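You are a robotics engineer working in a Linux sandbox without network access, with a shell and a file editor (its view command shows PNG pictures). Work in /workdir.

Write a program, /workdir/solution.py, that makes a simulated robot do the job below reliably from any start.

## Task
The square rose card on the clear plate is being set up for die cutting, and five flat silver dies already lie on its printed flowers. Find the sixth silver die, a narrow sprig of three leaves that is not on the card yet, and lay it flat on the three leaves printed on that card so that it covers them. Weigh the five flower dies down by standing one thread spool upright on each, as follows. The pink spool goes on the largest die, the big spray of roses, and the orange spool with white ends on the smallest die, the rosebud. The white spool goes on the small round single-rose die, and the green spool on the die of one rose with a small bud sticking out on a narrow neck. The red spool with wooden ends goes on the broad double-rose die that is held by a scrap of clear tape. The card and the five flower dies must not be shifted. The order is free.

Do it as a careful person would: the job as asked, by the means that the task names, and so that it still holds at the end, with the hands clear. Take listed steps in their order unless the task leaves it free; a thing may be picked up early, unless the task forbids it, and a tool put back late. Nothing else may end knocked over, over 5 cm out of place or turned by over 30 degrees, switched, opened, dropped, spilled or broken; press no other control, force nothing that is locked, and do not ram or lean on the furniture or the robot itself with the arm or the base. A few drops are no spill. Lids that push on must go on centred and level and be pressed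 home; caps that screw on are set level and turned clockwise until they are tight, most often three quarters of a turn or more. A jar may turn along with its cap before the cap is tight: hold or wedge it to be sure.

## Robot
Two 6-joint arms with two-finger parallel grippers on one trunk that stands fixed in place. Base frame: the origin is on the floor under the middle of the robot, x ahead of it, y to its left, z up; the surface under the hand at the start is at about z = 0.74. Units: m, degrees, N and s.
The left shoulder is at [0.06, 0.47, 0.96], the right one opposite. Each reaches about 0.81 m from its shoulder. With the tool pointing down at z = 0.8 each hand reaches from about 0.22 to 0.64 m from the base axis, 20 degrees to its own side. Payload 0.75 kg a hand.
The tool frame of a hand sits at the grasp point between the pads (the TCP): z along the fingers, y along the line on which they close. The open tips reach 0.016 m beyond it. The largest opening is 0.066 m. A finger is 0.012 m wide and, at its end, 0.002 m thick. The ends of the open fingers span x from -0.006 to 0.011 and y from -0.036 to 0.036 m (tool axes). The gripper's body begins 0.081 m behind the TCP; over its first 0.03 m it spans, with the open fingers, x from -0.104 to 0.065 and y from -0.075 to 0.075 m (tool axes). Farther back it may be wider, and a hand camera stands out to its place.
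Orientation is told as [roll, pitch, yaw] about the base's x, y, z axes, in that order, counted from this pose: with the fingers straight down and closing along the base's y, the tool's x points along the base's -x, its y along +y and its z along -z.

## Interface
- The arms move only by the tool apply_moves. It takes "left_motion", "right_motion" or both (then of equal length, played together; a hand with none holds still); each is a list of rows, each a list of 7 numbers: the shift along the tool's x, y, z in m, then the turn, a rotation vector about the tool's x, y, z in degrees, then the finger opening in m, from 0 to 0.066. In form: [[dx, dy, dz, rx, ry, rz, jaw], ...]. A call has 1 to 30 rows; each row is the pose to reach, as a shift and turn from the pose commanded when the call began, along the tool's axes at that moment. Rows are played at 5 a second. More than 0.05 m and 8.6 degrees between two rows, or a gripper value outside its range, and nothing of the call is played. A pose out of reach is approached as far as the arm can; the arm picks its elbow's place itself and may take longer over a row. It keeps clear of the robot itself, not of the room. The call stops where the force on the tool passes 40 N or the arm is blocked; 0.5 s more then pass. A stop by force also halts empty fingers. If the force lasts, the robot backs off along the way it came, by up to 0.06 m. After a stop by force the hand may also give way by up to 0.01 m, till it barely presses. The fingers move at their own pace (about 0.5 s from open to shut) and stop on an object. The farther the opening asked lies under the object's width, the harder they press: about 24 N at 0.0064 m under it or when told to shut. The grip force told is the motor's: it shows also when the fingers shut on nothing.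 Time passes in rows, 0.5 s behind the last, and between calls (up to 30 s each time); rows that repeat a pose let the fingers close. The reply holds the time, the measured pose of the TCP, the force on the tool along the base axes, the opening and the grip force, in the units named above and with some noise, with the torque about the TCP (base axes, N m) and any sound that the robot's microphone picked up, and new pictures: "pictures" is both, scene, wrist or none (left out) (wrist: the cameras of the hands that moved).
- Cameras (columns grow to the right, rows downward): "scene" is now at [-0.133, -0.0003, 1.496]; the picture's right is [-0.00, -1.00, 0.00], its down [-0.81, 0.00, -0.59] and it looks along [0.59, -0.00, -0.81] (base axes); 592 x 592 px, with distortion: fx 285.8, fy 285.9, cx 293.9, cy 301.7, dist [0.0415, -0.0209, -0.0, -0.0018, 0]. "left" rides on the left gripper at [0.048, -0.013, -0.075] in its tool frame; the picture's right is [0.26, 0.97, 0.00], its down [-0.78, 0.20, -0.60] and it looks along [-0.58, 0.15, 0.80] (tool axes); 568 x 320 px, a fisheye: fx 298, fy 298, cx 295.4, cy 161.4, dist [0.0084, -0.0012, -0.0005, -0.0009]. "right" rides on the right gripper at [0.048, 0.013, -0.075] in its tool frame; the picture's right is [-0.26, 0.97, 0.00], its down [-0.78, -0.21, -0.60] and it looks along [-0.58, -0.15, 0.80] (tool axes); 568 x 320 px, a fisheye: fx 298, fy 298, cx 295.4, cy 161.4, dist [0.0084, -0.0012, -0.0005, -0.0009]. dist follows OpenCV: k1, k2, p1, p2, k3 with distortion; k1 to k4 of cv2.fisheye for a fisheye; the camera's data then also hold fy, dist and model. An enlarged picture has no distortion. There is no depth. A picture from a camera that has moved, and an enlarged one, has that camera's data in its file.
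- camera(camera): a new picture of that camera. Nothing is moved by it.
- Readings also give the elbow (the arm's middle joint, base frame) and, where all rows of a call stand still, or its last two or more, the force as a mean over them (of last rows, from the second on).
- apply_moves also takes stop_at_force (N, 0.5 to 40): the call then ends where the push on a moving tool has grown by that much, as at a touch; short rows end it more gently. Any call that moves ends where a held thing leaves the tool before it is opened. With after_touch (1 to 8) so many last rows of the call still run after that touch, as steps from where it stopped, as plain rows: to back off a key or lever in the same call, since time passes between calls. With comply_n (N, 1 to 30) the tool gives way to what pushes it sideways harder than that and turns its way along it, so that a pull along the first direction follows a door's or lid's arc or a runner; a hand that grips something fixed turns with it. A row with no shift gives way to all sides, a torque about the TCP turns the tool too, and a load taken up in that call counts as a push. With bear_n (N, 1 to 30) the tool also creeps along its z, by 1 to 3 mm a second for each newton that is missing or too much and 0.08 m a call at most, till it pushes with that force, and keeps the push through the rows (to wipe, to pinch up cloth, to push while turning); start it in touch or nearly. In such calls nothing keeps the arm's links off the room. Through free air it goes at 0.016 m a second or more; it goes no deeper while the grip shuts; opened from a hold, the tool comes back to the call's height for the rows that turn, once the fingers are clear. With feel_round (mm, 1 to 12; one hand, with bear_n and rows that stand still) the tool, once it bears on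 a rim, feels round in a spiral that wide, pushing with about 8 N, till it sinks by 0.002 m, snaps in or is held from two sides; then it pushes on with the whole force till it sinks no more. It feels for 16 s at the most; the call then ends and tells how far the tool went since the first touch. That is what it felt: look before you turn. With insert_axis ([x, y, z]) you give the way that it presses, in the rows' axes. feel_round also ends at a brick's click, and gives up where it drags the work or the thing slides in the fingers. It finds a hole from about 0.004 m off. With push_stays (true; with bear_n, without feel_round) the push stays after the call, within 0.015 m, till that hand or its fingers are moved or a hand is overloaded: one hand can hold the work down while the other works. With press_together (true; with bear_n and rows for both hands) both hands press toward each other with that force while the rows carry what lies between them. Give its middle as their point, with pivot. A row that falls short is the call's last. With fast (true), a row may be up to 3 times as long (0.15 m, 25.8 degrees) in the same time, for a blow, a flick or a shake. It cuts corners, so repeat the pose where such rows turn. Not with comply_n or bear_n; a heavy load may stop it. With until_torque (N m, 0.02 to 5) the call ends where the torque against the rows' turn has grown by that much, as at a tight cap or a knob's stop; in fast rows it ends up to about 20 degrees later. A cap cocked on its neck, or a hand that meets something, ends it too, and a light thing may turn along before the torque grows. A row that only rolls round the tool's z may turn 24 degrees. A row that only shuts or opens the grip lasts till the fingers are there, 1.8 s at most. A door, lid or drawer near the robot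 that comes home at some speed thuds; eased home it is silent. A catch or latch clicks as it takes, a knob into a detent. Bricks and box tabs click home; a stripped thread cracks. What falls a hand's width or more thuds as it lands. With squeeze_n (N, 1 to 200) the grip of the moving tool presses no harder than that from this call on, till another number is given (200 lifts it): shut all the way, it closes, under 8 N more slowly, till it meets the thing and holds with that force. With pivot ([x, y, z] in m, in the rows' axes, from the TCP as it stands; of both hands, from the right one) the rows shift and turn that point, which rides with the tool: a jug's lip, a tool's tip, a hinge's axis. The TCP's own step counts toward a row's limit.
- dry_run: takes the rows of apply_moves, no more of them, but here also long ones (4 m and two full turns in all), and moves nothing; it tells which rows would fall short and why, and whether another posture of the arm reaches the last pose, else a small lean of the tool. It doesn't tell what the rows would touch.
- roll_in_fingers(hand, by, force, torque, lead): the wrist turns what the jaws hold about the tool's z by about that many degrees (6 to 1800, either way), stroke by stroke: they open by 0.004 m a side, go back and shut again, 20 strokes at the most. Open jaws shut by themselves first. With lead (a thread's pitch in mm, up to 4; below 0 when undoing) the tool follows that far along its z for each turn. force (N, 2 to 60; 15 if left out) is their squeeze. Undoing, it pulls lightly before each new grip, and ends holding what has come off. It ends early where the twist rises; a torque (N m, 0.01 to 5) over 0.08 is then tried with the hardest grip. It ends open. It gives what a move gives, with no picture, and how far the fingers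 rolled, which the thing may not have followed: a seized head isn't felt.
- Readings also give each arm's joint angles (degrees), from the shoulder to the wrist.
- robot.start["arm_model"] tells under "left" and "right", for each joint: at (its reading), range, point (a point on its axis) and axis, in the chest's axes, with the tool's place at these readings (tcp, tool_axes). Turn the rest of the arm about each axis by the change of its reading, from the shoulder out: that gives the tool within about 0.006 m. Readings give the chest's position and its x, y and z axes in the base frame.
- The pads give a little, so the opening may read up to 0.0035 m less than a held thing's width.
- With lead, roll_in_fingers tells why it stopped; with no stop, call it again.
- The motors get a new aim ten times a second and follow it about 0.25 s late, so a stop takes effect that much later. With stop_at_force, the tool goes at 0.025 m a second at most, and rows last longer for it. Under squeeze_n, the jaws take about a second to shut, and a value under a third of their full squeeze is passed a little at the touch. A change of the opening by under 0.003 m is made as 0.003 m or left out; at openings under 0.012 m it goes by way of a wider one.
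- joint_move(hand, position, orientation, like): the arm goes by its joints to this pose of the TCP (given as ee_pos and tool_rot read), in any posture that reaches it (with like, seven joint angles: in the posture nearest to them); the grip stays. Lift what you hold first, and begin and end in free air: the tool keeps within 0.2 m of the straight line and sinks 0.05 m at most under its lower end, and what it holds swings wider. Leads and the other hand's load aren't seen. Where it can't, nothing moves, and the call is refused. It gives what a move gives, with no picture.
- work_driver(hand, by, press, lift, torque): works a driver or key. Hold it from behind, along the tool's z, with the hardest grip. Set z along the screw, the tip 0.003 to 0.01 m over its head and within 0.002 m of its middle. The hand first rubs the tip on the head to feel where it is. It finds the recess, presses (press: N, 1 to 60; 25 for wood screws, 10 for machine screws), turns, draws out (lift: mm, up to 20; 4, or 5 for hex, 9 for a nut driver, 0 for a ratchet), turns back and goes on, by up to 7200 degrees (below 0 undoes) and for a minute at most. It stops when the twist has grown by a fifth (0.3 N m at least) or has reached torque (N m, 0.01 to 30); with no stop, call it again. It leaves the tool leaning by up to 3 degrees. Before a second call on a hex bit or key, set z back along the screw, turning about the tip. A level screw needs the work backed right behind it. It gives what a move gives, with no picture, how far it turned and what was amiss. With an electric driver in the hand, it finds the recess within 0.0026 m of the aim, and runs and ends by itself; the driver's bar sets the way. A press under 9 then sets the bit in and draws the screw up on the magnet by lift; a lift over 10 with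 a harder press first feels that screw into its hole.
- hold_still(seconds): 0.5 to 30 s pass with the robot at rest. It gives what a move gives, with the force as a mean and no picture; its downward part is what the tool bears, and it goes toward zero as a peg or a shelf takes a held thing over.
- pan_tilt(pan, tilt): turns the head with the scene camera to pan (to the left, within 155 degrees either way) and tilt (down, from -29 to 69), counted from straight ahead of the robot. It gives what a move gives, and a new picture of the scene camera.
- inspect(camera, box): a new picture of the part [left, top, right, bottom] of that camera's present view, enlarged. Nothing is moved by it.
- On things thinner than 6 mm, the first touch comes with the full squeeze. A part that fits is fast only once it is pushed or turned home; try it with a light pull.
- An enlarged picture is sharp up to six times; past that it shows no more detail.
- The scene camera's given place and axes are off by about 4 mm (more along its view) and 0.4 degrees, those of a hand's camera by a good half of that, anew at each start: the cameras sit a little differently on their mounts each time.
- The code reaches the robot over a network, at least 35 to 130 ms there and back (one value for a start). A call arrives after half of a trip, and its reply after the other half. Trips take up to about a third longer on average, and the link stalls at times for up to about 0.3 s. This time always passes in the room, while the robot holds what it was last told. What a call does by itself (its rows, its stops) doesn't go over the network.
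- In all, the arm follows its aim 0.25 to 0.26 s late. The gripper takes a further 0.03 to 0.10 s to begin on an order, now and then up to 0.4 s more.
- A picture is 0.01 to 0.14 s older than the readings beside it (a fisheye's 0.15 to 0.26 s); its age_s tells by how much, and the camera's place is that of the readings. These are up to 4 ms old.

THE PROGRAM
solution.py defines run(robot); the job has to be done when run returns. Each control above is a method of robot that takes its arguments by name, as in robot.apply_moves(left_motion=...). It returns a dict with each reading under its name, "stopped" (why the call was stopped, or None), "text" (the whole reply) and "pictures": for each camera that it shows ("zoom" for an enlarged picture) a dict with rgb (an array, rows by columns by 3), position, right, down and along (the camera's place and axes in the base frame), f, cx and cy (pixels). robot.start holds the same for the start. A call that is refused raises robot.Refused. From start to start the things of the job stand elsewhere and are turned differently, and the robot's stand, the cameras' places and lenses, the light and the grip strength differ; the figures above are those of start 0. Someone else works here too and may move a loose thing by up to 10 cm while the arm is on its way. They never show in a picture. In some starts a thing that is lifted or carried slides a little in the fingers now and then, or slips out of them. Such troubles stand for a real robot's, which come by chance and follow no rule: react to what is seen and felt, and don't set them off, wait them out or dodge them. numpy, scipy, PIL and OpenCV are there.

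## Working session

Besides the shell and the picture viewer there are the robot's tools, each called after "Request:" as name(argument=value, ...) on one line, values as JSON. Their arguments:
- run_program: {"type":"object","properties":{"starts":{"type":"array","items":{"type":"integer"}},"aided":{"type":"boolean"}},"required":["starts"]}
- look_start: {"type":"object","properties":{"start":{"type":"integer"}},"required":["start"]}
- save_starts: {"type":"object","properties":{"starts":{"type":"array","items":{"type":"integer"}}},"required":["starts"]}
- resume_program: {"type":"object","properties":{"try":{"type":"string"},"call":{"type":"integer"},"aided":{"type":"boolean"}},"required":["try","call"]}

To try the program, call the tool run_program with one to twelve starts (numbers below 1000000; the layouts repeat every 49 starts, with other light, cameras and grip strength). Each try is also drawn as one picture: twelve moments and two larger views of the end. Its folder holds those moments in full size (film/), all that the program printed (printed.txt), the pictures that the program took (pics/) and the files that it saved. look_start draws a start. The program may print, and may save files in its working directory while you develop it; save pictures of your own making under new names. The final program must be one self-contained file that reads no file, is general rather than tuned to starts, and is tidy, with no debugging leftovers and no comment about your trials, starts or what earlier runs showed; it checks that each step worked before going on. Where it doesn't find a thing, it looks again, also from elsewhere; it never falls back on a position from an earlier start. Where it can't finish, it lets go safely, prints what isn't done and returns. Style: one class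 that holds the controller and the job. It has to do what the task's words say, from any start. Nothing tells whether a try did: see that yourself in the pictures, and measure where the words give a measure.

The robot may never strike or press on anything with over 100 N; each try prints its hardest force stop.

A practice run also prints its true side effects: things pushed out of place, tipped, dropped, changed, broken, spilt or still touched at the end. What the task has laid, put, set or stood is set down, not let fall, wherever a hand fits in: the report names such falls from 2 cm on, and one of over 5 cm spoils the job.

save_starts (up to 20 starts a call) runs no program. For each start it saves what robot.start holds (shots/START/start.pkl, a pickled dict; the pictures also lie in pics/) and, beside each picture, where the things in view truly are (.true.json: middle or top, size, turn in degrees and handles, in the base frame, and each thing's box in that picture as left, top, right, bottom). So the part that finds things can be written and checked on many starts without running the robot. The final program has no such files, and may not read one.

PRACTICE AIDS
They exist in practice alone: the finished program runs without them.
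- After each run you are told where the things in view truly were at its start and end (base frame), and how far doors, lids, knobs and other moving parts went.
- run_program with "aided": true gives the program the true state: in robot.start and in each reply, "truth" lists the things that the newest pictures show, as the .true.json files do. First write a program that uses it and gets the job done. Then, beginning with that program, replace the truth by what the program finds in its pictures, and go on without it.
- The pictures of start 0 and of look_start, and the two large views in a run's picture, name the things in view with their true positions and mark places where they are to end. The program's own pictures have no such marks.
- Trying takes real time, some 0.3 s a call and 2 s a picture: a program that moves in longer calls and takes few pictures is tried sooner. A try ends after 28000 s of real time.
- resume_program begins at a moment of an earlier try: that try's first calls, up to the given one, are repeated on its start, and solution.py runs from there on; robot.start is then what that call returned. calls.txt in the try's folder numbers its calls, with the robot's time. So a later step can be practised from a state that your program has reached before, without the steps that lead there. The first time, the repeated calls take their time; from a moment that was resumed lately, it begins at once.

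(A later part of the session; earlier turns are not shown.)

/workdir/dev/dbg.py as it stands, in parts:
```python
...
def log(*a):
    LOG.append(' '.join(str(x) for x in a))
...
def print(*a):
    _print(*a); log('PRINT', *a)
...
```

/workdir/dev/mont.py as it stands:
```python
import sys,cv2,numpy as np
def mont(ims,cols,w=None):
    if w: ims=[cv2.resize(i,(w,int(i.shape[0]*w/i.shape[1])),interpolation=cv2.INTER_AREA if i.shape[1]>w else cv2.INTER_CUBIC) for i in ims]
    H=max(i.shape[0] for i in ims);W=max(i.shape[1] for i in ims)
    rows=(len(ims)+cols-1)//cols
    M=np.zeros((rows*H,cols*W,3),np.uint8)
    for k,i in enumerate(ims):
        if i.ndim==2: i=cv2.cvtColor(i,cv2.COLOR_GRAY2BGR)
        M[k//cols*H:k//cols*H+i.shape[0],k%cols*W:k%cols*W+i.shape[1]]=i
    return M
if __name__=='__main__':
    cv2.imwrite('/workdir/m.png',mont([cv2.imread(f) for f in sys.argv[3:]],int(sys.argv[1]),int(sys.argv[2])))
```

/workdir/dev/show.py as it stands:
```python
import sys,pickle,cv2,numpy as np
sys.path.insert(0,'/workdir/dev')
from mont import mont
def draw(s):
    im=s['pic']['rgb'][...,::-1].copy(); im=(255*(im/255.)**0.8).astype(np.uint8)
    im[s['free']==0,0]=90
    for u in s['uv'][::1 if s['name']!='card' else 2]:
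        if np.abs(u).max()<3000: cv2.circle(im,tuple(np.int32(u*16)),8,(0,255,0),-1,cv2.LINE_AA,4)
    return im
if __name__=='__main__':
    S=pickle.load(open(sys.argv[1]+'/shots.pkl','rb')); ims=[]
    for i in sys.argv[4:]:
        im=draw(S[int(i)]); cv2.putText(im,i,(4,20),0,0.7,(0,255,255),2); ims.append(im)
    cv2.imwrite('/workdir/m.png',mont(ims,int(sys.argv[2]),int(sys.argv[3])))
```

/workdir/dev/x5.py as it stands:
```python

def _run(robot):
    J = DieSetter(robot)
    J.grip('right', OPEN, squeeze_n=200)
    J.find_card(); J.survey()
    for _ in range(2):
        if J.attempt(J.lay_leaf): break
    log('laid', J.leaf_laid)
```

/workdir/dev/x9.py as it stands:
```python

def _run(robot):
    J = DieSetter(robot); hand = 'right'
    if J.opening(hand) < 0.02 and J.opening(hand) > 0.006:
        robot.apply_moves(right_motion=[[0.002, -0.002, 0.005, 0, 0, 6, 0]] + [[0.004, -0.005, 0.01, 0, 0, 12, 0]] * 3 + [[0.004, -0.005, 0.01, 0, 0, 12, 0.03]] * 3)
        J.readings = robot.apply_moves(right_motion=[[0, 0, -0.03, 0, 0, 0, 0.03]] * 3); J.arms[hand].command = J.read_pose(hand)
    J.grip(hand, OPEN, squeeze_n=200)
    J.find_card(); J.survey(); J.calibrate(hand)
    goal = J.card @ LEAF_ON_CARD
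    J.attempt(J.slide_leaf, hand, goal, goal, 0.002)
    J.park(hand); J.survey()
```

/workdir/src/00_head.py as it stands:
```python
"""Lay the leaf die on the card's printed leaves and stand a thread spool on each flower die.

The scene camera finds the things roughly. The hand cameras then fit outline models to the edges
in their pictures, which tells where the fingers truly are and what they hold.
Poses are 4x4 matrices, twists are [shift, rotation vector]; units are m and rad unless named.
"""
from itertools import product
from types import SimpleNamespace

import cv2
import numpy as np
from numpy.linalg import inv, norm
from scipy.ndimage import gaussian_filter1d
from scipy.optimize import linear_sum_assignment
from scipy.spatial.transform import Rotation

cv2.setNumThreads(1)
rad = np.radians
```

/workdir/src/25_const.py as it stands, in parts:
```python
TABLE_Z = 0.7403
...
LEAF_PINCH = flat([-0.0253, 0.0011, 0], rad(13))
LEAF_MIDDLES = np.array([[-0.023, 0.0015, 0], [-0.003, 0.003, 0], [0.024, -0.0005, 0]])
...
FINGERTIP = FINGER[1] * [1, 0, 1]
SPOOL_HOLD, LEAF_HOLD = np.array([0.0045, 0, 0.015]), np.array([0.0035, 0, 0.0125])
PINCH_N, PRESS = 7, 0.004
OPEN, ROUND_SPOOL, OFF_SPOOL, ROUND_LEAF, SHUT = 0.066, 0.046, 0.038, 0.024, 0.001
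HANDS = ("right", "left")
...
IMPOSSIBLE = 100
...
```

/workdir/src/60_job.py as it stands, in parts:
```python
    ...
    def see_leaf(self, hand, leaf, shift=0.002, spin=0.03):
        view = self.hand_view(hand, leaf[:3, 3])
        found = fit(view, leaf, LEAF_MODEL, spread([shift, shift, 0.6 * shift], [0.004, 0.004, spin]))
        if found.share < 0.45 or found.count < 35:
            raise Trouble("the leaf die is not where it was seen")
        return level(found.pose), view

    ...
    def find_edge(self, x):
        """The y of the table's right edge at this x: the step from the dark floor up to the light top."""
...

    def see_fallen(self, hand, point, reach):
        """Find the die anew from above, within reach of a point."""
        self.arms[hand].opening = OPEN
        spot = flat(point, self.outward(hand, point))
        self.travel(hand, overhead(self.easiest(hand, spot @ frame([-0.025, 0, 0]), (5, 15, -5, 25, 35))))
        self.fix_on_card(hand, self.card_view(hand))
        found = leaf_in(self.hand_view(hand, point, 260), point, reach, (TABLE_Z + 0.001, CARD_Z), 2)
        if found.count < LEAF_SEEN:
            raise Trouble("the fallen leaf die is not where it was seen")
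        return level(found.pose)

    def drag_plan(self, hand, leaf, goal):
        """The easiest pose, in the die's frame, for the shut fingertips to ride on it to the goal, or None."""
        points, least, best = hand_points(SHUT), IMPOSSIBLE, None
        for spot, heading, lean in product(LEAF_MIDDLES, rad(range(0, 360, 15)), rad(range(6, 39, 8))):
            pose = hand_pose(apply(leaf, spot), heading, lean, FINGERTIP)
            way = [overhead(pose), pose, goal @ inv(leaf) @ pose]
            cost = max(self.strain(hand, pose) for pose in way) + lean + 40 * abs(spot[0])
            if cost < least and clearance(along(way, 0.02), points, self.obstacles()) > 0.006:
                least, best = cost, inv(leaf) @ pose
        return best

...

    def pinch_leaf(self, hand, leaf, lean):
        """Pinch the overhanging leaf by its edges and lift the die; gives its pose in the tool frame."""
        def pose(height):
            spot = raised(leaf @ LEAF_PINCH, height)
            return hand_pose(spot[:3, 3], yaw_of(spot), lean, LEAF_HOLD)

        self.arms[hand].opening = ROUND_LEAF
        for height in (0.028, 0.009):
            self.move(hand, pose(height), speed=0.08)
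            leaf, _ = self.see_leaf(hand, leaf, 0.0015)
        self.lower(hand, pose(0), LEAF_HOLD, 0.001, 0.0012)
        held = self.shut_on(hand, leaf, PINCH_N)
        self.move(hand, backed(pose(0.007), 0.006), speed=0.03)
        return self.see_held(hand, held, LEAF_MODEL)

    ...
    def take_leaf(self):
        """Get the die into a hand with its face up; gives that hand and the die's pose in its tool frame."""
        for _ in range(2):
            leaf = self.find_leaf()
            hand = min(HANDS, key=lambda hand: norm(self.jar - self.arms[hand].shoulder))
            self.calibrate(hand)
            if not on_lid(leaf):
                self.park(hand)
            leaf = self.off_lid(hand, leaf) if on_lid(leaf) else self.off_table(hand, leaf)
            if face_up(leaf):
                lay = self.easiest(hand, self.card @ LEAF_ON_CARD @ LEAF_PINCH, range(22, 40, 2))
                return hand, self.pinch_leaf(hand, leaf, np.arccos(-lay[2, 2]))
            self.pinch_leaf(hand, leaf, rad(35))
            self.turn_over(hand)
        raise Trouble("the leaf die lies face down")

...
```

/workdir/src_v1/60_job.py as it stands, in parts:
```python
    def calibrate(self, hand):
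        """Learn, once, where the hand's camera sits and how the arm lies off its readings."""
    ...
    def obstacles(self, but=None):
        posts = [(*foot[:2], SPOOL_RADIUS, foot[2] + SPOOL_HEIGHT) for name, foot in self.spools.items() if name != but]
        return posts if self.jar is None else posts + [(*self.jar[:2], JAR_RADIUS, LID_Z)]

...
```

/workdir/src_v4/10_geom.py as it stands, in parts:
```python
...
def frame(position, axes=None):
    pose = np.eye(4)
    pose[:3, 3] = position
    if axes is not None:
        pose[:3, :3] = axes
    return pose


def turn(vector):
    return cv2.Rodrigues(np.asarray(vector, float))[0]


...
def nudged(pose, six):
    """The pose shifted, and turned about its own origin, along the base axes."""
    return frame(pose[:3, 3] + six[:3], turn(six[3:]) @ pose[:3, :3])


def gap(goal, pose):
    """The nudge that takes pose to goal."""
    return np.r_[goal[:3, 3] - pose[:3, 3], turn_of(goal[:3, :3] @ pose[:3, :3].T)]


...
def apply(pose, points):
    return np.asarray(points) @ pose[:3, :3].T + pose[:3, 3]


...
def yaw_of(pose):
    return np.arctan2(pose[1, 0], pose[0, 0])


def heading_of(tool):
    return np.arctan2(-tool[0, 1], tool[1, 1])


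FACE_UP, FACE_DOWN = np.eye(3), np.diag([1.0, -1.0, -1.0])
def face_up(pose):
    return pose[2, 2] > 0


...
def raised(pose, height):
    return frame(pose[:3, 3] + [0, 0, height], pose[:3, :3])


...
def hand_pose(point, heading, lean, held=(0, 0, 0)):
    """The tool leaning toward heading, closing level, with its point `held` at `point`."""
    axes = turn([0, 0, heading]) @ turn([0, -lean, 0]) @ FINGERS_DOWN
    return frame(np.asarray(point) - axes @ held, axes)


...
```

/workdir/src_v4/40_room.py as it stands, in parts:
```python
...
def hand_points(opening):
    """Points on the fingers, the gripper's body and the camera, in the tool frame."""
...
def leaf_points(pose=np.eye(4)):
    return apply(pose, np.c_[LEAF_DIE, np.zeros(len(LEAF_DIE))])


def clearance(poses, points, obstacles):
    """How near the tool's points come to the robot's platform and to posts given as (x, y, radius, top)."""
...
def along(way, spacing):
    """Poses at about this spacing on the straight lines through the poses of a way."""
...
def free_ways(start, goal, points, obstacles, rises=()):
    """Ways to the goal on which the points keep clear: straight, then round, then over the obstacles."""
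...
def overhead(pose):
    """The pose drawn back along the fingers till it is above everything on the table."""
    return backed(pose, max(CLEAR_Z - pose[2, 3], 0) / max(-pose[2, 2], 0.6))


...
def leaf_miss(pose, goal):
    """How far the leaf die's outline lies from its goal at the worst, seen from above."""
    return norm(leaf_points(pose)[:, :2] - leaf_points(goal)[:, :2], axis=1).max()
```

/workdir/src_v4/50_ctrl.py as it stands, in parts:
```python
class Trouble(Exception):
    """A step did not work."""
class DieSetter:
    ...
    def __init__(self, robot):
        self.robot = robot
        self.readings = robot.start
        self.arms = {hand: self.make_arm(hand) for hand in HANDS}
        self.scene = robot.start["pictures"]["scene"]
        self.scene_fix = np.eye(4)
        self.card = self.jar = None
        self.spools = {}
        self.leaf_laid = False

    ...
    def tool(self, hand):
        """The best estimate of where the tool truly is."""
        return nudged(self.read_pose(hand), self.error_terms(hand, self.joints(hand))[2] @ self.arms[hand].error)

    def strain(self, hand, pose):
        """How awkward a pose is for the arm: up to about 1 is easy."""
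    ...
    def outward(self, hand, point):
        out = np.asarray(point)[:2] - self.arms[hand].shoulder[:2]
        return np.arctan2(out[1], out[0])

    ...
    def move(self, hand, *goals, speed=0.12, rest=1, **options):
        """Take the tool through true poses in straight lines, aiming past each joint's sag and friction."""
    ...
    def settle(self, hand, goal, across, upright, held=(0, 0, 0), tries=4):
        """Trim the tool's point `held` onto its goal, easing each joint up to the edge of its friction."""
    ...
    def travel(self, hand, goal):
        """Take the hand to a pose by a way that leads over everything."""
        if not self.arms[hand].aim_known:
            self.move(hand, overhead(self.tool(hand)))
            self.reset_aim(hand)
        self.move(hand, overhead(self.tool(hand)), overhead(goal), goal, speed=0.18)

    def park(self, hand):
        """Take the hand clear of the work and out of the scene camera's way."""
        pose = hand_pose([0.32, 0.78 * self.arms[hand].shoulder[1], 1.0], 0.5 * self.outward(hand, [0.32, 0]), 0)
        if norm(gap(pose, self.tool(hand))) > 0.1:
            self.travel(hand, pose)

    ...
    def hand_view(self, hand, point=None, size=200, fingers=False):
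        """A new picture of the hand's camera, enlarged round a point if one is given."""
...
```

```bash
cd /workdir && cat > dev/slide3.py <<'E'
import sys,re,numpy as np
np.set_printoptions(precision=1,suppress=True)
rows=[]
for d in sys.argv[1:]:
    L=open(d+'/log.txt').read().splitlines()
    last=None; mv=[]
    for l in L:
        s=l.strip()
        if s.startswith(('release','grip')): last=None
        if s.startswith('move'):
            mv.append((s.split()[3],np.array(re.findall(r'\[([^\]]*)\]',s)[0].split(),float),int(s.split()[-2][1:]),int(s.split()[-1][1:])))
        if 'see_held' in l and float(l.split()[-1])>0.018:
            a=re.findall(r'\[([^\]]*)\]',l); p=np.array(a[0].split(),float); z=np.array(a[1].split(),float)/57.3
            m=p+21.5*z
            if last is not None and np.linalg.norm(mv[-1][1]-mv[-2][1])>50:
                rows.append((np.linalg.norm(m-last[0])+20*np.linalg.norm(z-last[1]),d[5:],mv[-1][0],mv[-2][1][:2],mv[-1][1][:2],mv[-2][2],mv[-1][2],mv[-1][3],last[2],float(l.split()[-1])))
            last=(m,z,float(l.split()[-1]))
rows.sort(key=lambda r:-r[0])
for r in rows[:16]: print('%.1f'%r[0],*r[1:])
print(len(rows),sum(r[2]=='l' for r in rows), 'median turn of quiet left', np.median([abs(r[5]-r[6]) for r in rows[16:] if r[2]=='l']), np.percentile([r[8] for r in rows],[5,50,95]))
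E
python3 dev/slide3.py runs/036_* runs/039_* runs/040_*
```

```text
7.1 036_start11 l [238.9 265.4] [405.2  79.6] -159 -38 14 0.0226 0.0209
4.6 040_start121 l [251.9  66.8] [467.2  56.6] -135 -55 18 0.023 0.0223
4.0 039_start104 l [315.9 178.8] [453.3  32.9] -89 -38 14 0.0232 0.0226
3.0 039_start101 l [327.2 270.1] [452.9  79.7] -36 -34 6 0.0227 0.0226
3.0 039_start104 r [297.6 -56.3] [478.1 -43.9] 80 35 15 0.0227 0.0222
2.7 036_start6 l [314.9 109.3] [520.7  46.5] -85 -53 19 0.0224 0.0218
2.7 039_start101 l [442.5 262.6] [522.2  45.1] -58 -43 18 0.0231 0.0229
2.6 039_start102 l [245.4  82.7] [409.4 -20.7] -145 -45 18 0.0232 0.0226
2.4 036_start11 l [255.4 -60. ] [380.6  16.1] -100 -25 18 0.0232 0.023
2.2 039_start102 l [272.6  19. ] [471.2  -2.4] -96 -49 22 0.0232 0.023
1.2 040_start113 l [361.1  74.9] [566.8  10.5] -2 -42 34 0.0238 0.0238
1.1 040_start120 l [316.3  62.7] [517.9  53.7] -78 -52 17 0.0228 0.0228
1.0 040_start114 l [337.1 245.7] [529.6  11.9] -110 -45 29 0.0235 0.0235
0.9 040_start120 l [390.8 251. ] [527.4   1.2] -104 -45 30 0.0235 0.0235
0.8 040_start117 l [402.6 193.5] [268.6  25.1] -19 -95 10 0.0229 0.0229
0.8 040_start116 l [310.8 122.2] [519.   45.9] -94 -43 18 0.023 0.0231
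144 89 median turn of quiet left 46.5 [0. 0. 0.]
```

```bash
cd /workdir && python3 - <<'E'
p='src/60_job.py'; s=open(p).read()
a=s.index("    def drag_plan("); b=s.index("    def pinch_leaf(")
new='''    def drag_plan(self, leaf, goal, opening):
        """The easiest way for fingertips to ride on the die to the goal: shut on one leaf or astride on two."""
        astride, points, best = opening > SHUT, hand_points(opening), SimpleNamespace(cost=IMPOSSIBLE)
        spots = [LEAF_MIDDLES[::2].mean(0)] if astride else LEAF_MIDDLES
        headings = yaw_of(leaf) + rad(range(90, 450, 180 if astride else 15))
        for hand, spot, heading, lean in product(HANDS, spots, headings, rad(range(6, 47, 8))):
            pose = hand_pose(apply(leaf, spot), heading, lean, FINGERTIP)
            way = [overhead(pose), pose, goal @ inv(leaf) @ pose]
            cost = max(self.strain(hand, pose) for pose in way) + lean + 40 * abs(spot[0])
            if (cost < best.cost and apply(way[2], FINGERTIP)[1] - opening / 2 > self.edge + 0.007
                    and clearance(along(way, 0.02), points, self.obstacles()) > 0.006):
                best = SimpleNamespace(cost=cost, hand=hand, opening=opening, rider=inv(leaf) @ pose, goal=goal)
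        return best

    def next_drag(self, leaf, goal):
        """The plan for one stroke toward the goal, round whatever is in the way. Only two fingertips turn the die."""
        for way in islice(free_ways(leaf, goal, leaf_points(), self.obstacles()), 8):
            step = gap(way[0], leaf) * [1, 1, 0, 0, 0, 1]
            step[:2] *= min(1, 0.07 / norm(step[:2]))
            step[5] = np.clip(step[5], -1.2, 1.2)
            for opening, shift, spin in ((ASTRIDE, 1, 1), (ASTRIDE, 1, 0.4), (SHUT, 1, 0), (SHUT, 0.5, 0)):
                plan = self.drag_plan(leaf, nudged(leaf, step * np.repeat([shift, spin], 3)), opening)
                if plan.cost < IMPOSSIBLE:
                    return plan
        raise Trouble("there is no room to slide the leaf die")

    def drag(self, leaf, plan):
        """Press the fingertips lightly on the die, which then follows them."""
        hand = plan.hand
        self.park(HANDS[hand == HANDS[0]])
        self.calibrate(hand)
        self.arms[hand].opening = plan.opening
        self.travel(hand, raised(leaf @ plan.rider, 0.02))
        leaf, _ = self.see_leaf(hand, leaf)
        self.move(hand, raised(leaf @ plan.rider, 0.006), speed=0.04)
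        self.settle(hand, raised(leaf @ plan.rider, 0.005), 0.0012, 0.003, FINGERTIP)
        log('before', hand, plan.opening, apply(self.tool(hand), FINGERTIP) * 1000, self.readings[hand + '_wrist_force'], 'h%.0f l%.0f' % (np.degrees(heading_of(self.tool(hand))), np.degrees(np.arccos(-self.tool(hand)[2, 2]))))
        self.move(hand, *(raised(pose @ plan.rider, -PRESS) for pose in (leaf, plan.goal)), speed=0.025)
        log('dragged', apply(self.tool(hand), FINGERTIP) * 1000, 'for', apply(plan.goal @ plan.rider, FINGERTIP) * 1000, 'yaw %.0f' % np.degrees(yaw_of(plan.goal)), self.readings[hand + '_wrist_force'])
        self.move(hand, raised(self.tool(hand), 0.025), speed=0.04)

    def slide_leaf(self, hand, leaf, goal, tolerance):
        """Slide and turn the die to the goal, stroke by stroke; gives its pose there."""
        middle, reach = leaf[:3, 3], 0.02
        for _ in range(12):
            leaf = self.see_fallen(hand, middle, reach)
            goal = frame([*goal[:2, 3], leaf[2, 3]], goal[:3, :3])
            if leaf_miss(leaf, goal) < tolerance:
                return leaf
            plan = self.next_drag(leaf, goal)
            self.drag(leaf, plan)
            hand, middle = plan.hand, (leaf[:3, 3] + plan.goal[:3, 3]) / 2
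            reach = norm(middle - leaf[:3, 3]) + 0.025
        raise Trouble("the leaf die does not slide to its place")

    def off_table(self, hand, leaf):
        """Slide and turn the fallen die till its near leaf overhangs the table's edge; gives its pose."""
        x = self.jar[0] - 0.125
        self.edge = self.find_edge(x)
        square = turn([0, 0, rad(90)]) @ (FACE_UP if face_up(leaf) else FACE_DOWN)
        leaf = self.slide_leaf(hand, leaf, frame([x, self.edge + 0.05, TABLE_Z], square), 0.007)
        return self.slide_leaf(hand, leaf, frame([leaf[0, 3], self.edge + 0.01, TABLE_Z], leaf[:3, :3]), 0.004)

'''
s=s[:a]+new+s[b:]
open(p,'w').write(s)
p='src/25_const.py'; s=open(p).read()
s=s.replace("PINCH_N, PRESS = 7, 0.004","PINCH_N, PRESS, ASTRIDE = 7, 0.006, 0.045")
open(p,'w').write(s)
p='src/00_head.py'; s=open(p).read()
s=s.replace("import product","import islice, product")
open(p,'w').write(s)
p='src/50_ctrl.py'; s=open(p).read()
s=s.replace("        self.spools = {}\n","        self.edge = -np.inf\n        self.spools = {}\n")
open(p,'w').write(s)
E
./build.sh dev/dbg.py dev/x9.py; cat > dev/r.sh <<'E'
#!/bin/bash
cd /workdir; d=$(ls -d runs/* | tail -1); grep -v "#\|  move\|survey\|grip\|settle" $d/log.txt | cut -c1-130 | tail -n +${2:-1} | head -${1:-40}
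E
chmod +x dev/r.sh
```

```text
(no output)
```

Request:
resume_program(try="038_start6", call=51, aided=true)

```text
start 6: the program ran to its end; ended at 236 s after 92 calls; force stops 0; side effects: none; picture: runs/045_start6/film.png
truly, at the start (base frame, m): leaf trio die middle [0.521, -0.251, 0.837], turned -90.0 degrees; leaves printed on the pink topper top [0.525, -0.056, 0.746], turned -92.0 degrees; thread spool middle [0.322, 0.175, 0.762], turned -95.0 degrees; rose spray die middle [0.47, 0.021, 0.746], turned -92.0 degrees; thread spool middle [0.333, -0.134, 0.762], turned 92.0 degrees; rose and bud die middle [0.444, -0.038, 0.746], turned -92.0 degrees; thread spool middle [0.315, 0.113, 0.762], turned -155.0 degrees; double rose die middle [0.528, 0.043, 0.746], turned -92.0 degrees; thread spool middle [0.401, 0.232, 0.762], turned -82.0 degrees; single rose die middle [0.54, -0.014, 0.746], turned -92.0 degrees; thread spool middle [0.306, -0.06, 0.762], turned -43.0 degrees; rosebud die middle [0.492, -0.048, 0.746], turned -92.0 degrees; bead jar lid middle [0.52, -0.25, 0.829], turned -90.0 degrees; lamp head middle [0.627, 0.163, 1.196], turned to -0.0 degrees (shut 0.0, open 60.0); bead jar middle [0.52, -0.25, 0.786], turned -90.0 degrees; brown non-stick liner middle [0.474, 0.034, 0.74], turned -90.0 degrees
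truly, at the end (base frame, m): leaf trio die middle [0.529, -0.059, 0.746], turned -97.0 degrees; leaves printed on the pink topper top [0.525, -0.056, 0.746], turned -92.0 degrees; thread spool middle [0.322, 0.175, 0.762], turned -95.0 degrees; rose spray die middle [0.47, 0.021, 0.746], turned -92.0 degrees; thread spool middle [0.333, -0.134, 0.762], turned 92.0 degrees; rose and bud die middle [0.444, -0.038, 0.746], turned -92.0 degrees; thread spool middle [0.315, 0.113, 0.762], turned -155.0 degrees; double rose die middle [0.528, 0.043, 0.746], turned -92.0 degrees; thread spool middle [0.401, 0.232, 0.762], turned -82.0 degrees; single rose die middle [0.54, -0.014, 0.746], turned -92.0 degrees; thread spool middle [0.306, -0.06, 0.762], turned -43.0 degrees; rosebud die middle [0.492, -0.048, 0.746], turned -92.0 degrees; frosted plastic shim middle [0.341, 0.424, 0.74], turned -52.0 degrees; bead jar lid middle [0.52, -0.25, 0.829], turned -90.0 degrees; bead jar middle [0.52, -0.25, 0.786], turned -90.0 degrees; clear grid ruler middle [0.585, 0.374, 0.741], turned 23.0 degrees
truly, parts that move: lamp head turns from 0 (shut) to 60 (open) degrees: -0 at the start, -0 to -0 on the way, -0 at the end
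the left arm cannot reach [ 0.5 -0.1  0.8]
```

```bash
/workdir/dev/r.sh 30
```

```text
see_fallen c21 t102 [526.1 -63.3 744. ] yaw 15 True
before left 0.045 [525.7 -66.3 750.3] [-15.9, 14.2, 7.8] h-75 l46
dragged [525.7 -58.8 744. ] for [523.5 -56.9 744. ] yaw 20 [10.0, -8.0, -4.7]
see_fallen c40 t136 [526.9 -65.1 743.5] yaw 15 True
before left 0.045 [526.8 -67.2 749.1] [-18.1, 18.0, 7.6] h-75 l46
      TRUE leaf trio die (0.527, -0.064, 0.746, -101.0, 0)
dragged [525.1 -57.8 742.8] for [523.5 -56.9 743.5] yaw 19 [21.1, -15.9, -7.2]
see_fallen c48 t152 [526.8 -65.7 744. ] yaw 17 True
before left 0.045 [526.1 -68.1 747.4] [-19.4, 18.1, 7.7] h-72 l46
      TRUE leaf trio die (0.528, -0.064, 0.746, -100.0, 0)
dragged [525.3 -59.  742.8] for [523.5 -56.9 744. ] yaw 21 [18.5, -15.0, -6.9]
see_fallen c57 t169 [527.3 -66.  744.3] yaw 19 True
before left 0.045 [528.2 -68.9 750.9] [-19.3, 18.8, 8.3] h-71 l46
      TRUE leaf trio die (0.529, -0.067, 0.746, -96.0, 0)
dragged [524.7 -58.4 743.1] for [523.5 -56.9 744.3] yaw 22 [19.2, -16.4, -7.1]
see_fallen c65 t185 [529.2 -68.8 743.8] yaw 22 True
before left 0.045 [528.5 -71.5 747.8] [-7.7, 9.1, 6.8] h-68 l46
dragged [525.8 -58.3 742.9] for [523.5 -56.9 743.8] yaw 24 [19.9, -17.3, -7.5]
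see_fallen c74 t201 [530.2 -68.6 744.1] yaw 23 True
before right 0.001 [524.6 -63.3 751.3] [-14.6, -14.7, 5.5] h38 l22
      TRUE leaf trio die (0.53, -0.059, 0.746, -97.0, 0)
dragged [525.1 -55.5 745.4] for [519.3 -55.9 744.1] yaw 23 [-14.2, -16.1, 7.5]
      TRUE leaf trio die (0.529, -0.059, 0.746, -97.0, 0)
see_fallen c83 t220 [526.5 -60.6 747.5] yaw 22 True
PRINT the left arm cannot reach [ 0.5 -0.1  0.8]
```

```bash
cd /workdir && python3 - <<'E'
p='src/60_job.py'; s=open(p).read()
def rep(a,b):
    global s
    assert a in s,a
    s=s.replace(a,b)
rep("def drag_plan(self, leaf,","def drag_plan(self, hand, leaf,")
rep("for hand, spot, heading, lean in product(HANDS, spots, headings, rad(range(6, 47, 8))):","for spot, heading, lean in product(spots, headings, rad(range(6, 39, 8))):")
rep("cost=cost, hand=hand, opening=opening","cost=cost, opening=opening")
rep("def next_drag(self, leaf,","def next_drag(self, hand, leaf,")
rep("self.drag_plan(leaf, nudged","self.drag_plan(hand, leaf, nudged")
rep("                if plan.cost < IMPOSSIBLE:\n                    return plan","                if plan.cost < IMPOSSIBLE and leaf_miss(leaf, plan.goal) > 0.002:\n                    return plan")
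rep("def drag(self, leaf, plan):","def drag(self, hand, leaf, plan):")
rep("        hand = plan.hand\n        self.park(HANDS[hand == HANDS[0]])\n        self.calibrate(hand)\n        self.arms[hand].opening = plan.opening","        self.arms[hand].opening = plan.opening")
rep("self.next_drag(leaf, goal)","self.next_drag(hand, leaf, goal)")
rep("self.drag(leaf, plan)","self.drag(hand, leaf, plan)")
rep("hand, middle = plan.hand, (leaf","middle = (leaf")
open(p,'w').write(s)
E
./build.sh dev/dbg.py dev/x5.py; sed -i 's/for _ in range(2):/for _ in range(1):/' dev/x5.py; ./build.sh dev/dbg.py dev/x5.py
```

```text
(no output)
```

Request:
resume_program(try="020_start6", call=43, aided=true)

```text
start 6: the program ran to its end; ended at 425 s after 191 calls; force stops 0; side effects: none; picture: runs/046_start6/film.png
truly, at the start (base frame, m): leaf trio die middle [0.521, -0.251, 0.837], turned -90.0 degrees; leaves printed on the pink topper top [0.525, -0.056, 0.746], turned -92.0 degrees; thread spool middle [0.322, 0.175, 0.762], turned -95.0 degrees; rose spray die middle [0.47, 0.021, 0.746], turned -92.0 degrees; thread spool middle [0.333, -0.134, 0.762], turned 92.0 degrees; rose and bud die middle [0.444, -0.038, 0.746], turned -92.0 degrees; thread spool middle [0.315, 0.113, 0.762], turned -155.0 degrees; double rose die middle [0.528, 0.043, 0.746], turned -92.0 degrees; thread spool middle [0.401, 0.232, 0.762], turned -82.0 degrees; single rose die middle [0.54, -0.014, 0.746], turned -92.0 degrees; thread spool middle [0.306, -0.06, 0.762], turned -43.0 degrees; rosebud die middle [0.492, -0.048, 0.746], turned -92.0 degrees; bead jar lid middle [0.52, -0.25, 0.829], turned -90.0 degrees; lamp head middle [0.627, 0.163, 1.196],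 turned to -0.0 degrees (shut 0.0, open 60.0); bead jar middle [0.52, -0.25, 0.786], turned -90.0 degrees; brown non-stick liner middle [0.474, 0.034, 0.74], turned -90.0 degrees
truly, at the end (base frame, m): leaf trio die middle [0.402, -0.319, 0.74], turned -21.0 degrees; leaves printed on the pink topper top [0.525, -0.056, 0.746], turned -92.0 degrees; thread spool middle [0.322, 0.175, 0.762], turned -95.0 degrees; rose spray die middle [0.469, 0.021, 0.746], turned -92.0 degrees; thread spool middle [0.333, -0.134, 0.762], turned 92.0 degrees; rose and bud die middle [0.444, -0.038, 0.746], turned -92.0 degrees; thread spool middle [0.315, 0.113, 0.762], turned -155.0 degrees; double rose die middle [0.528, 0.043, 0.746], turned -92.0 degrees; thread spool middle [0.401, 0.232, 0.762], turned -82.0 degrees; single rose die middle [0.54, -0.014, 0.746], turned -92.0 degrees; thread spool middle [0.306, -0.06, 0.762], turned -43.0 degrees; rosebud die middle [0.492, -0.048, 0.746], turned -92.0 degrees; bead jar middle [0.52, -0.249, 0.786], turned -91.0 degrees; bead jar lid middle [0.52, -0.249, 0.829], turned -91.0 degrees; frosted plastic shim middle [0.341, 0.424, 0.74], turned -52.0 degrees; scored cutting plate middle [0.468, 0.001, 0.744], turned -91.0 degrees
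truly, parts that move: lamp head turns from 0 (shut) to 60 (open) degrees: -0 at the start, -0 to -0 on the way, -0 at the end
the leaf die does not slide to its place
```

```bash
/workdir/dev/r.sh 50
```

```text
find_edge c19 t90 (np.float64(0.394),) -0.3327645268243775
see_fallen c22 t93 [ 534.9 -187.3  741.6] yaw -142 True
before right 0.045 [ 535.8 -185.2  746.2] [17.4, 14.7, -8.6] h-52 l30
      TRUE leaf trio die (0.485, -0.195, 0.741, 83.0, 1)
      TRUE rose spray die (0.469, 0.021, 0.746, -92.0, 0)
dragged [ 468.9 -192.6  740.3] for [ 465.  -195.6  741.6] yaw -162 [13.9, 12.0, -6.5]
see_fallen c34 t121 [ 482.8 -195.5  741.6] yaw -158 True
before right 0.045 [ 484.4 -195.5  744.5] [-15.5, -12.1, 5.4] h-69 l30
      TRUE leaf trio die (0.447, -0.216, 0.74, 70.0, 0)
dragged [ 440.6 -217.7  740.4] for [ 437.9 -219.7  741.6] yaw -176 [12.6, 12.9, -3.2]
      TRUE leaf trio die (0.446, -0.216, 0.74, 70.0, 0)
see_fallen c44 t147 [ 444.9 -216.1  739.8] yaw -171 True
before right 0.001 [ 448.5 -219.8  745.9] [3.2, 2.3, 5.2] h-6 l6
      TRUE leaf trio die (0.411, -0.262, 0.74, 69.0, 0)
dragged [ 410.  -270.7  739.6] for [ 405.8 -274.2  739.8] yaw -171 [11.7, 8.2, -2.2]
      TRUE leaf trio die (0.41, -0.263, 0.74, 69.0, 0)
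see_fallen c52 t166 [ 408.4 -260.1  741.4] yaw -172 True
before right 0.045 [ 407.8 -264.4  743.8] [9.7, 4.5, -6.2] h98 l14
      TRUE leaf trio die (0.402, -0.268, 0.74, 61.0, 0)
dragged [ 397.3 -280.4  740.4] for [ 393.4 -283.1  741.4] yaw 161 [5.7, 3.0, -3.6]
      TRUE leaf trio die (0.401, -0.269, 0.74, 61.0, 0)
see_fallen c61 t188 [ 399.4 -267.3  740.5] yaw 180 True
before right 0.045 [ 398.9 -270.3  745.2] [1.9, 2.1, 4.8] h90 l6
      TRUE leaf trio die (0.403, -0.268, 0.74, 39.0, 0)
      TRUE leaf trio die (0.407, -0.269, 0.74, 32.0, 0)
dragged [ 395.4 -280.2  740.1] for [ 393.4 -282.5  740.5] yaw 111 [7.5, 5.7, -3.5]
      TRUE leaf trio die (0.406, -0.27, 0.74, 32.0, 0)
see_fallen c70 t214 [ 405.  -268.3  740.9] yaw 151 True
before right 0.045 [ 404.5 -270.1  746.2] [2.4, 1.9, 5.2] h61 l6
      TRUE leaf trio die (0.402, -0.276, 0.74, -8.0, 0)
      TRUE leaf trio die (0.399, -0.28, 0.74, -23.0, 0)
dragged [ 396.3 -280.4  740.4] for [ 393.5 -282.3  740.9] yaw 90 [8.5, 2.7, -1.5]
see_fallen c79 t238 [ 397.5 -278.4  740.9] yaw 96 True
before right 0.045 [ 397.1 -280.7  746.1] [1.9, 2.8, 5.3] h6 l6
      TRUE leaf trio die (0.399, -0.28, 0.74, -26.0, 0)
dragged [ 397.4 -280.9  740.2] for [ 393.5 -282.3  740.9] yaw 90 [11.3, 5.8, -3.6]
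      TRUE leaf trio die (0.398, -0.28, 0.74, -26.0, 0)
see_fallen c87 t254 [ 397.1 -278.3  740.9] yaw 92 True
see_fallen c90 t257 [ 397.3 -278.4  740.9] yaw 92 True
before right 0.001 [ 396.1 -256.4  745.2] [1.2, 2.8, 5.4] h32 l6
      TRUE leaf trio die (0.401, -0.316, 0.74, -24.0, 0)
dragged [ 399.6 -294.4  740. ] for [ 396.6 -298.8  740.9] yaw 92 [9.0, 9.0, -0.8]
      TRUE leaf trio die (0.401, -0.318, 0.74, -24.0, 0)
see_fallen c98 t272 [ 399.8 -316.3  742.1] yaw 94 True
before right 0.001 [ 398.8 -294.6  744.3] [-8.6, -3.6, 4.9] h34 l6
      TRUE leaf trio die (0.402, -0.318, 0.74, -24.0, 0)
dragged [ 399.6 -295.4  740.1] for [ 395.7 -298.8  742.1] yaw 94 [11.3, 7.3, -3.4]
      TRUE leaf trio die (0.402, -0.319, 0.74, -24.0, 0)
see_fallen c107 t287 [ 400.3 -317.8  741.4] yaw 95 True
before right 0.001 [ 399.  -295.8  743.8] [-2.6, -1.7, 5.2] h19 l6
```

```bash
cd /workdir && python3 - <<'E'
p='src/60_job.py'; s=open(p).read()
def rep(a,b):
    global s
    assert a in s,a
    s=s.replace(a,b)
rep("        self.move(hand, *(raised(pose @ plan.rider, -PRESS) for pose in (leaf, plan.goal)), speed=0.025)\n",
"""        press = frame(-PRESS * np.array([*0.6 * turn([0, 0, self.outward(hand, leaf[:3, 3])])[:2, 0], 1]))
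        self.move(hand, *(press @ pose @ plan.rider for pose in (leaf, plan.goal)), speed=0.025)
""")
rep("square = turn([0, 0, rad(90)]) @ (FACE_UP if face_up(leaf) else FACE_DOWN)","square = turn([0, 0, rad(88)]) @ (FACE_UP if face_up(leaf) else FACE_DOWN) @ LEAF_PINCH[:3, :3].T")
rep("self.edge + 0.01, TABLE_Z], leaf[:3, :3]), 0.004)","self.edge + 0.009, TABLE_Z], leaf[:3, :3]), 0.005)")
open(p,'w').write(s)
p='src/25_const.py'; s=open(p).read()
s=s.replace("7, 0.006, 0.045","7, 0.007, 0.045")
open(p,'w').write(s)
E
./build.sh dev/dbg.py dev/x5.py
```

```text
(no output)
```

Request:
resume_program(try="020_start6", call=43, aided=true)

```text
start 6: the program ran to its end; ended at 117 s after 33 calls; force stops 0; side effects: none; picture: runs/047_start6/film.png
truly, at the start (base frame, m): leaf trio die middle [0.521, -0.251, 0.837], turned -90.0 degrees; leaves printed on the pink topper top [0.525, -0.056, 0.746], turned -92.0 degrees; thread spool middle [0.322, 0.175, 0.762], turned -95.0 degrees; rose spray die middle [0.47, 0.021, 0.746], turned -92.0 degrees; thread spool middle [0.333, -0.134, 0.762], turned 92.0 degrees; rose and bud die middle [0.444, -0.038, 0.746], turned -92.0 degrees; thread spool middle [0.315, 0.113, 0.762], turned -155.0 degrees; double rose die middle [0.528, 0.043, 0.746], turned -92.0 degrees; thread spool middle [0.401, 0.232, 0.762], turned -82.0 degrees; single rose die middle [0.54, -0.014, 0.746], turned -92.0 degrees; thread spool middle [0.306, -0.06, 0.762], turned -43.0 degrees; rosebud die middle [0.492, -0.048, 0.746], turned -92.0 degrees; bead jar lid middle [0.52, -0.25, 0.829], turned -90.0 degrees; lamp head middle [0.627, 0.163, 1.196], turned to -0.0 degrees (shut 0.0, open 60.0); bead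 jar middle [0.52, -0.25, 0.786], turned -90.0 degrees; brown non-stick liner middle [0.474, 0.034, 0.74], turned -90.0 degrees
truly, at the end (base frame, m): leaf trio die middle [0.47, -0.197, 0.741], turned 80.0 degrees; leaves printed on the pink topper top [0.525, -0.056, 0.746], turned -92.0 degrees; thread spool middle [0.322, 0.175, 0.762], turned -95.0 degrees; rose spray die middle [0.47, 0.021, 0.746], turned -92.0 degrees; thread spool middle [0.333, -0.134, 0.762], turned 92.0 degrees; rose and bud die middle [0.444, -0.038, 0.746], turned -92.0 degrees; thread spool middle [0.315, 0.113, 0.762], turned -155.0 degrees; double rose die middle [0.528, 0.043, 0.746], turned -92.0 degrees; thread spool middle [0.401, 0.232, 0.762], turned -82.0 degrees; single rose die middle [0.54, -0.014, 0.746], turned -92.0 degrees; thread spool middle [0.306, -0.06, 0.762], turned -43.0 degrees; rosebud die middle [0.492, -0.048, 0.746], turned -92.0 degrees; bead jar lid middle [0.52, -0.249, 0.829], turned -91.0 degrees; bead jar middle [0.52, -0.249, 0.786], turned -91.0 degrees; pink rose topper card middle [0.489, 0.001, 0.746], turned -92.0 degrees; scored cutting plate middle [0.468, 0.001, 0.744], turned -91.0 degrees
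truly, parts that move: lamp head turns from 0 (shut) to 60 (open) degrees: -0 at the start, -0 to -0 on the way, -0 at the end
the fallen leaf die is not where it was seen
```

```bash
/workdir/dev/r.sh 70 | grep -v "TRUE leaf\|before"
```

```text
find_edge c19 t90 (np.float64(0.394),) -0.33276432413938106
see_fallen c22 t93 [ 534.5 -187.7  741.9] yaw -142 True
dragged [ 463.9 -196.2  741.2] for [ 464.5 -195.8  741.9] yaw -164 [15.6, 14.5, -2.9]
PRINT the fallen leaf die is not where it was seen
laid False
```

```bash
cd /workdir; tail -9 runs/047_start6/log.txt | cut -c1-140; n=$(grep "#.*leaf" runs/047_start6/log.txt | tail -1 | sed 's/.*#\([0-9]*\) .*/\1/'); python3 dev/show.py runs/047_start6 2 420 $((n-7)) $((n-3))
```

```text
   #33 leaf 0.16 n43 d [ 0.7  0.1 -0.1] [-0.1 -0.1  0.5] at [ 474.  -137.3  741.2] yaw 5.5 tilt 0.2
   #34 leaf 0.21 n54 d [0.9 0.7 0.8] [ 0.2 -0.   1.6] at [ 542.  -135.6  740.5] yaw 178.4 tilt 179.8
   #35 leaf 0.18 n47 d [0.1 0.7 0.7] [ 0.3 -0.   1.8] at [ 487.6 -136.7  740.6] yaw 178.2 tilt 179.7
   #36 leaf 0.19 n49 d [ 0.2 -0.7 -0.8] [-0.1  0.  -1.2] at [ 556.3 -138.2  744.9] yaw 3.8 tilt 0.1
   #37 leaf 0.14 n36 d [ 0.9 -0.4 -0.5] [-0.1 -0.   0.1] at [ 474.2 -138.9  745.2] yaw 5.1 tilt 0.1
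   #38 leaf 0.21 n54 d [-0.3  0.2  0.7] [ 0.3 -0.   1.4] at [ 558.8 -137.2  745. ] yaw 178.6 tilt 179.7
   #39 leaf 0.18 n47 d [0.7 0.2 0.9] [ 0.3 -0.   2. ] at [ 485.8 -138.5  744.8] yaw 178.0 tilt 179.7
PRINT the fallen leaf die is not where it was seen
laid False
```

View /workdir/m.png

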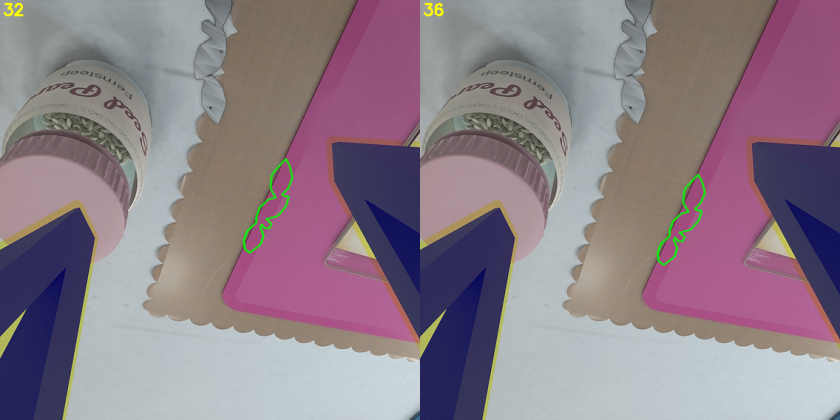

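```bash
cd /workdir && python3 - <<'E'
p='src/60_job.py'; s=open(p).read()
def rep(a,b):
    global s
    assert a in s,a
    s=s.replace(a,b)
rep("spot @ frame([-0.025, 0, 0]), (5, 15, -5, 25, 35)","spot @ frame([-0.06, 0, 0]), (5, 15, -5, 25, 35)")
rep("self.hand_view(hand, point, 260), point, reach,","self.hand_view(hand, point, 280), point, 0.05,")
rep("def see_fallen(self, hand, point, reach):\n        \"\"\"Find the die anew from above, within reach of a point.","def see_fallen(self, hand, point):\n        \"\"\"Find the die anew from above, near a point.")
rep("        middle, reach = leaf[:3, 3], 0.02\n","        near = leaf[:3, 3]\n")
rep("self.see_fallen(hand, middle, reach)","self.see_fallen(hand, near)")
rep("""            middle = (leaf[:3, 3] + plan.goal[:3, 3]) / 2
            reach = norm(middle - leaf[:3, 3]) + 0.025
""","""            near = 0.3 * leaf[:3, 3] + 0.7 * plan.goal[:3, 3]
""")
open(p,'w').write(s)
E
./build.sh dev/dbg.py dev/x5.py
```

```text
(no output)
```

Request:
resume_program(try="020_start6", call=43, aided=true)

```text
start 6: the program ran to its end; ended at 295 s after 124 calls; force stops 0; side effects: none; picture: runs/048_start6/film.png
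truly, at the start (base frame, m): leaf trio die middle [0.521, -0.251, 0.837], turned -90.0 degrees; leaves printed on the pink topper top [0.525, -0.056, 0.746], turned -92.0 degrees; thread spool middle [0.322, 0.175, 0.762], turned -95.0 degrees; rose spray die middle [0.47, 0.021, 0.746], turned -92.0 degrees; thread spool middle [0.333, -0.134, 0.762], turned 92.0 degrees; rose and bud die middle [0.444, -0.038, 0.746], turned -92.0 degrees; thread spool middle [0.315, 0.113, 0.762], turned -155.0 degrees; double rose die middle [0.528, 0.043, 0.746], turned -92.0 degrees; thread spool middle [0.401, 0.232, 0.762], turned -82.0 degrees; single rose die middle [0.54, -0.014, 0.746], turned -92.0 degrees; thread spool middle [0.306, -0.06, 0.762], turned -43.0 degrees; rosebud die middle [0.492, -0.048, 0.746], turned -92.0 degrees; bead jar lid middle [0.52, -0.25, 0.829], turned -90.0 degrees; lamp head middle [0.627, 0.163, 1.196], turned to -0.0 degrees (shut 0.0, open 60.0); bead jar middle [0.52, -0.25, 0.786], turned -90.0 degrees; brown non-stick liner middle [0.474, 0.034, 0.74], turned -90.0 degrees
truly, at the end (base frame, m): leaf trio die middle [0.524, -0.057, 0.746], turned -93.0 degrees; leaves printed on the pink topper top [0.525, -0.056, 0.746], turned -92.0 degrees; thread spool middle [0.322, 0.175, 0.762], turned -95.0 degrees; rose spray die middle [0.47, 0.021, 0.746], turned -92.0 degrees; thread spool middle [0.333, -0.134, 0.762], turned 92.0 degrees; rose and bud die middle [0.444, -0.038, 0.746], turned -92.0 degrees; thread spool middle [0.315, 0.113, 0.762], turned -155.0 degrees; double rose die middle [0.528, 0.043, 0.746], turned -92.0 degrees; thread spool middle [0.401, 0.232, 0.762], turned -82.0 degrees; single rose die middle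 [0.54, -0.014, 0.746], turned -92.0 degrees; thread spool middle [0.306, -0.06, 0.762], turned -43.0 degrees; rosebud die middle [0.492, -0.048, 0.746], turned -92.0 degrees; pink rose topper card middle [0.489, 0.001, 0.746], turned -92.0 degrees; scored cutting plate middle [0.468, 0.001, 0.744], turned -91.0 degrees; pink silicone mat middle [0.508, 0.012, 0.741], turned -90.0 degrees; brown non-stick liner middle [0.474, 0.034, 0.74], turned -90.0 degrees
truly, parts that move: lamp head turns from 0 (shut) to 60 (open) degrees: -0 at the start, -0 to -0 on the way, -0 at the end
```

```bash
/workdir/dev/r.sh 90 | grep -v "TRUE leaf\|before"
```

```text
find_edge c19 t90 (np.float64(0.394),) -0.33276460645294825
see_fallen c22 t92 [ 534.7 -187.2  740.9] yaw -142 True
dragged [ 465.4 -195.7  741. ] for [ 464.8 -195.5  740.9] yaw -164 [14.5, 14.5, -3.0]
see_fallen c33 t120 [ 467.2 -192.8  741.3] yaw -163 True
dragged [ 401.3 -252.3  739.6] for [ 400.  -253.8  741.3] yaw -163 [10.4, 8.3, -1.6]
see_fallen c41 t136 [ 427.4 -237.8  740.4] yaw -161 True
dragged [ 394.5 -281.2  741.1] for [ 393.4 -283.2  740.4] yaw 172 [11.0, 10.0, -1.1]
see_fallen c50 t163 [ 397.9 -272.8  740.9] yaw -178 True
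dragged [ 393.  -281.8  740.6] for [ 393.3 -282.5  740.9] yaw 114 [-2.1, -1.0, 0.5]
see_fallen c59 t189 [ 401.1 -275.7  740.8] yaw 133 True
dragged [ 397.3 -281.   740.7] for [ 393.6 -282.2  740.8] yaw 75 [-8.3, -6.6, 15.4]
see_fallen c69 t215 [ 397.9 -276.6  741.1] yaw 89 True
dragged [ 395.7 -280.9  740.9] for [ 393.6 -282.2  741.1] yaw 75 [10.3, 5.7, -2.4]
see_fallen c77 t232 [ 394.4 -278.5  741.4] yaw 78 True
see_fallen c80 t236 [ 394.  -278.3  743. ] yaw 79 True
dragged [ 400.2 -298.3  740.7] for [ 399.6 -300.3  743. ] yaw 79 [11.0, 8.5, -1.8]
see_fallen c89 t252 [ 393.4 -319.2  745.4] yaw 79 True
  see_held c100 t271 [-19.7  -5.9  19.5] [-21.8   0.8 -53. ] 0.0122
  see_held c102 t276 [-19.7  -6.1  19.6] [-21.3   0.6 -53.2] 0.0122
  see_held c105 t278 [-20.1  -6.2  20.1] [-21.6  -0.  -53.1] 0.0122
  see_held c108 t281 [-20.8  -6.2  21.2] [-21.3   0.1 -53.2] 0.0122
  see_held c113 t286 [-21.1  -6.3  21.6] [-21.1  -0.3 -53.3] 0.0122
  see_held c116 t289 [-21.3  -6.3  21.8] [-21.   -0.5 -53.3] 0.0122
  release c117 t290 ('right', 0.0182) 0.0182
laid True
```

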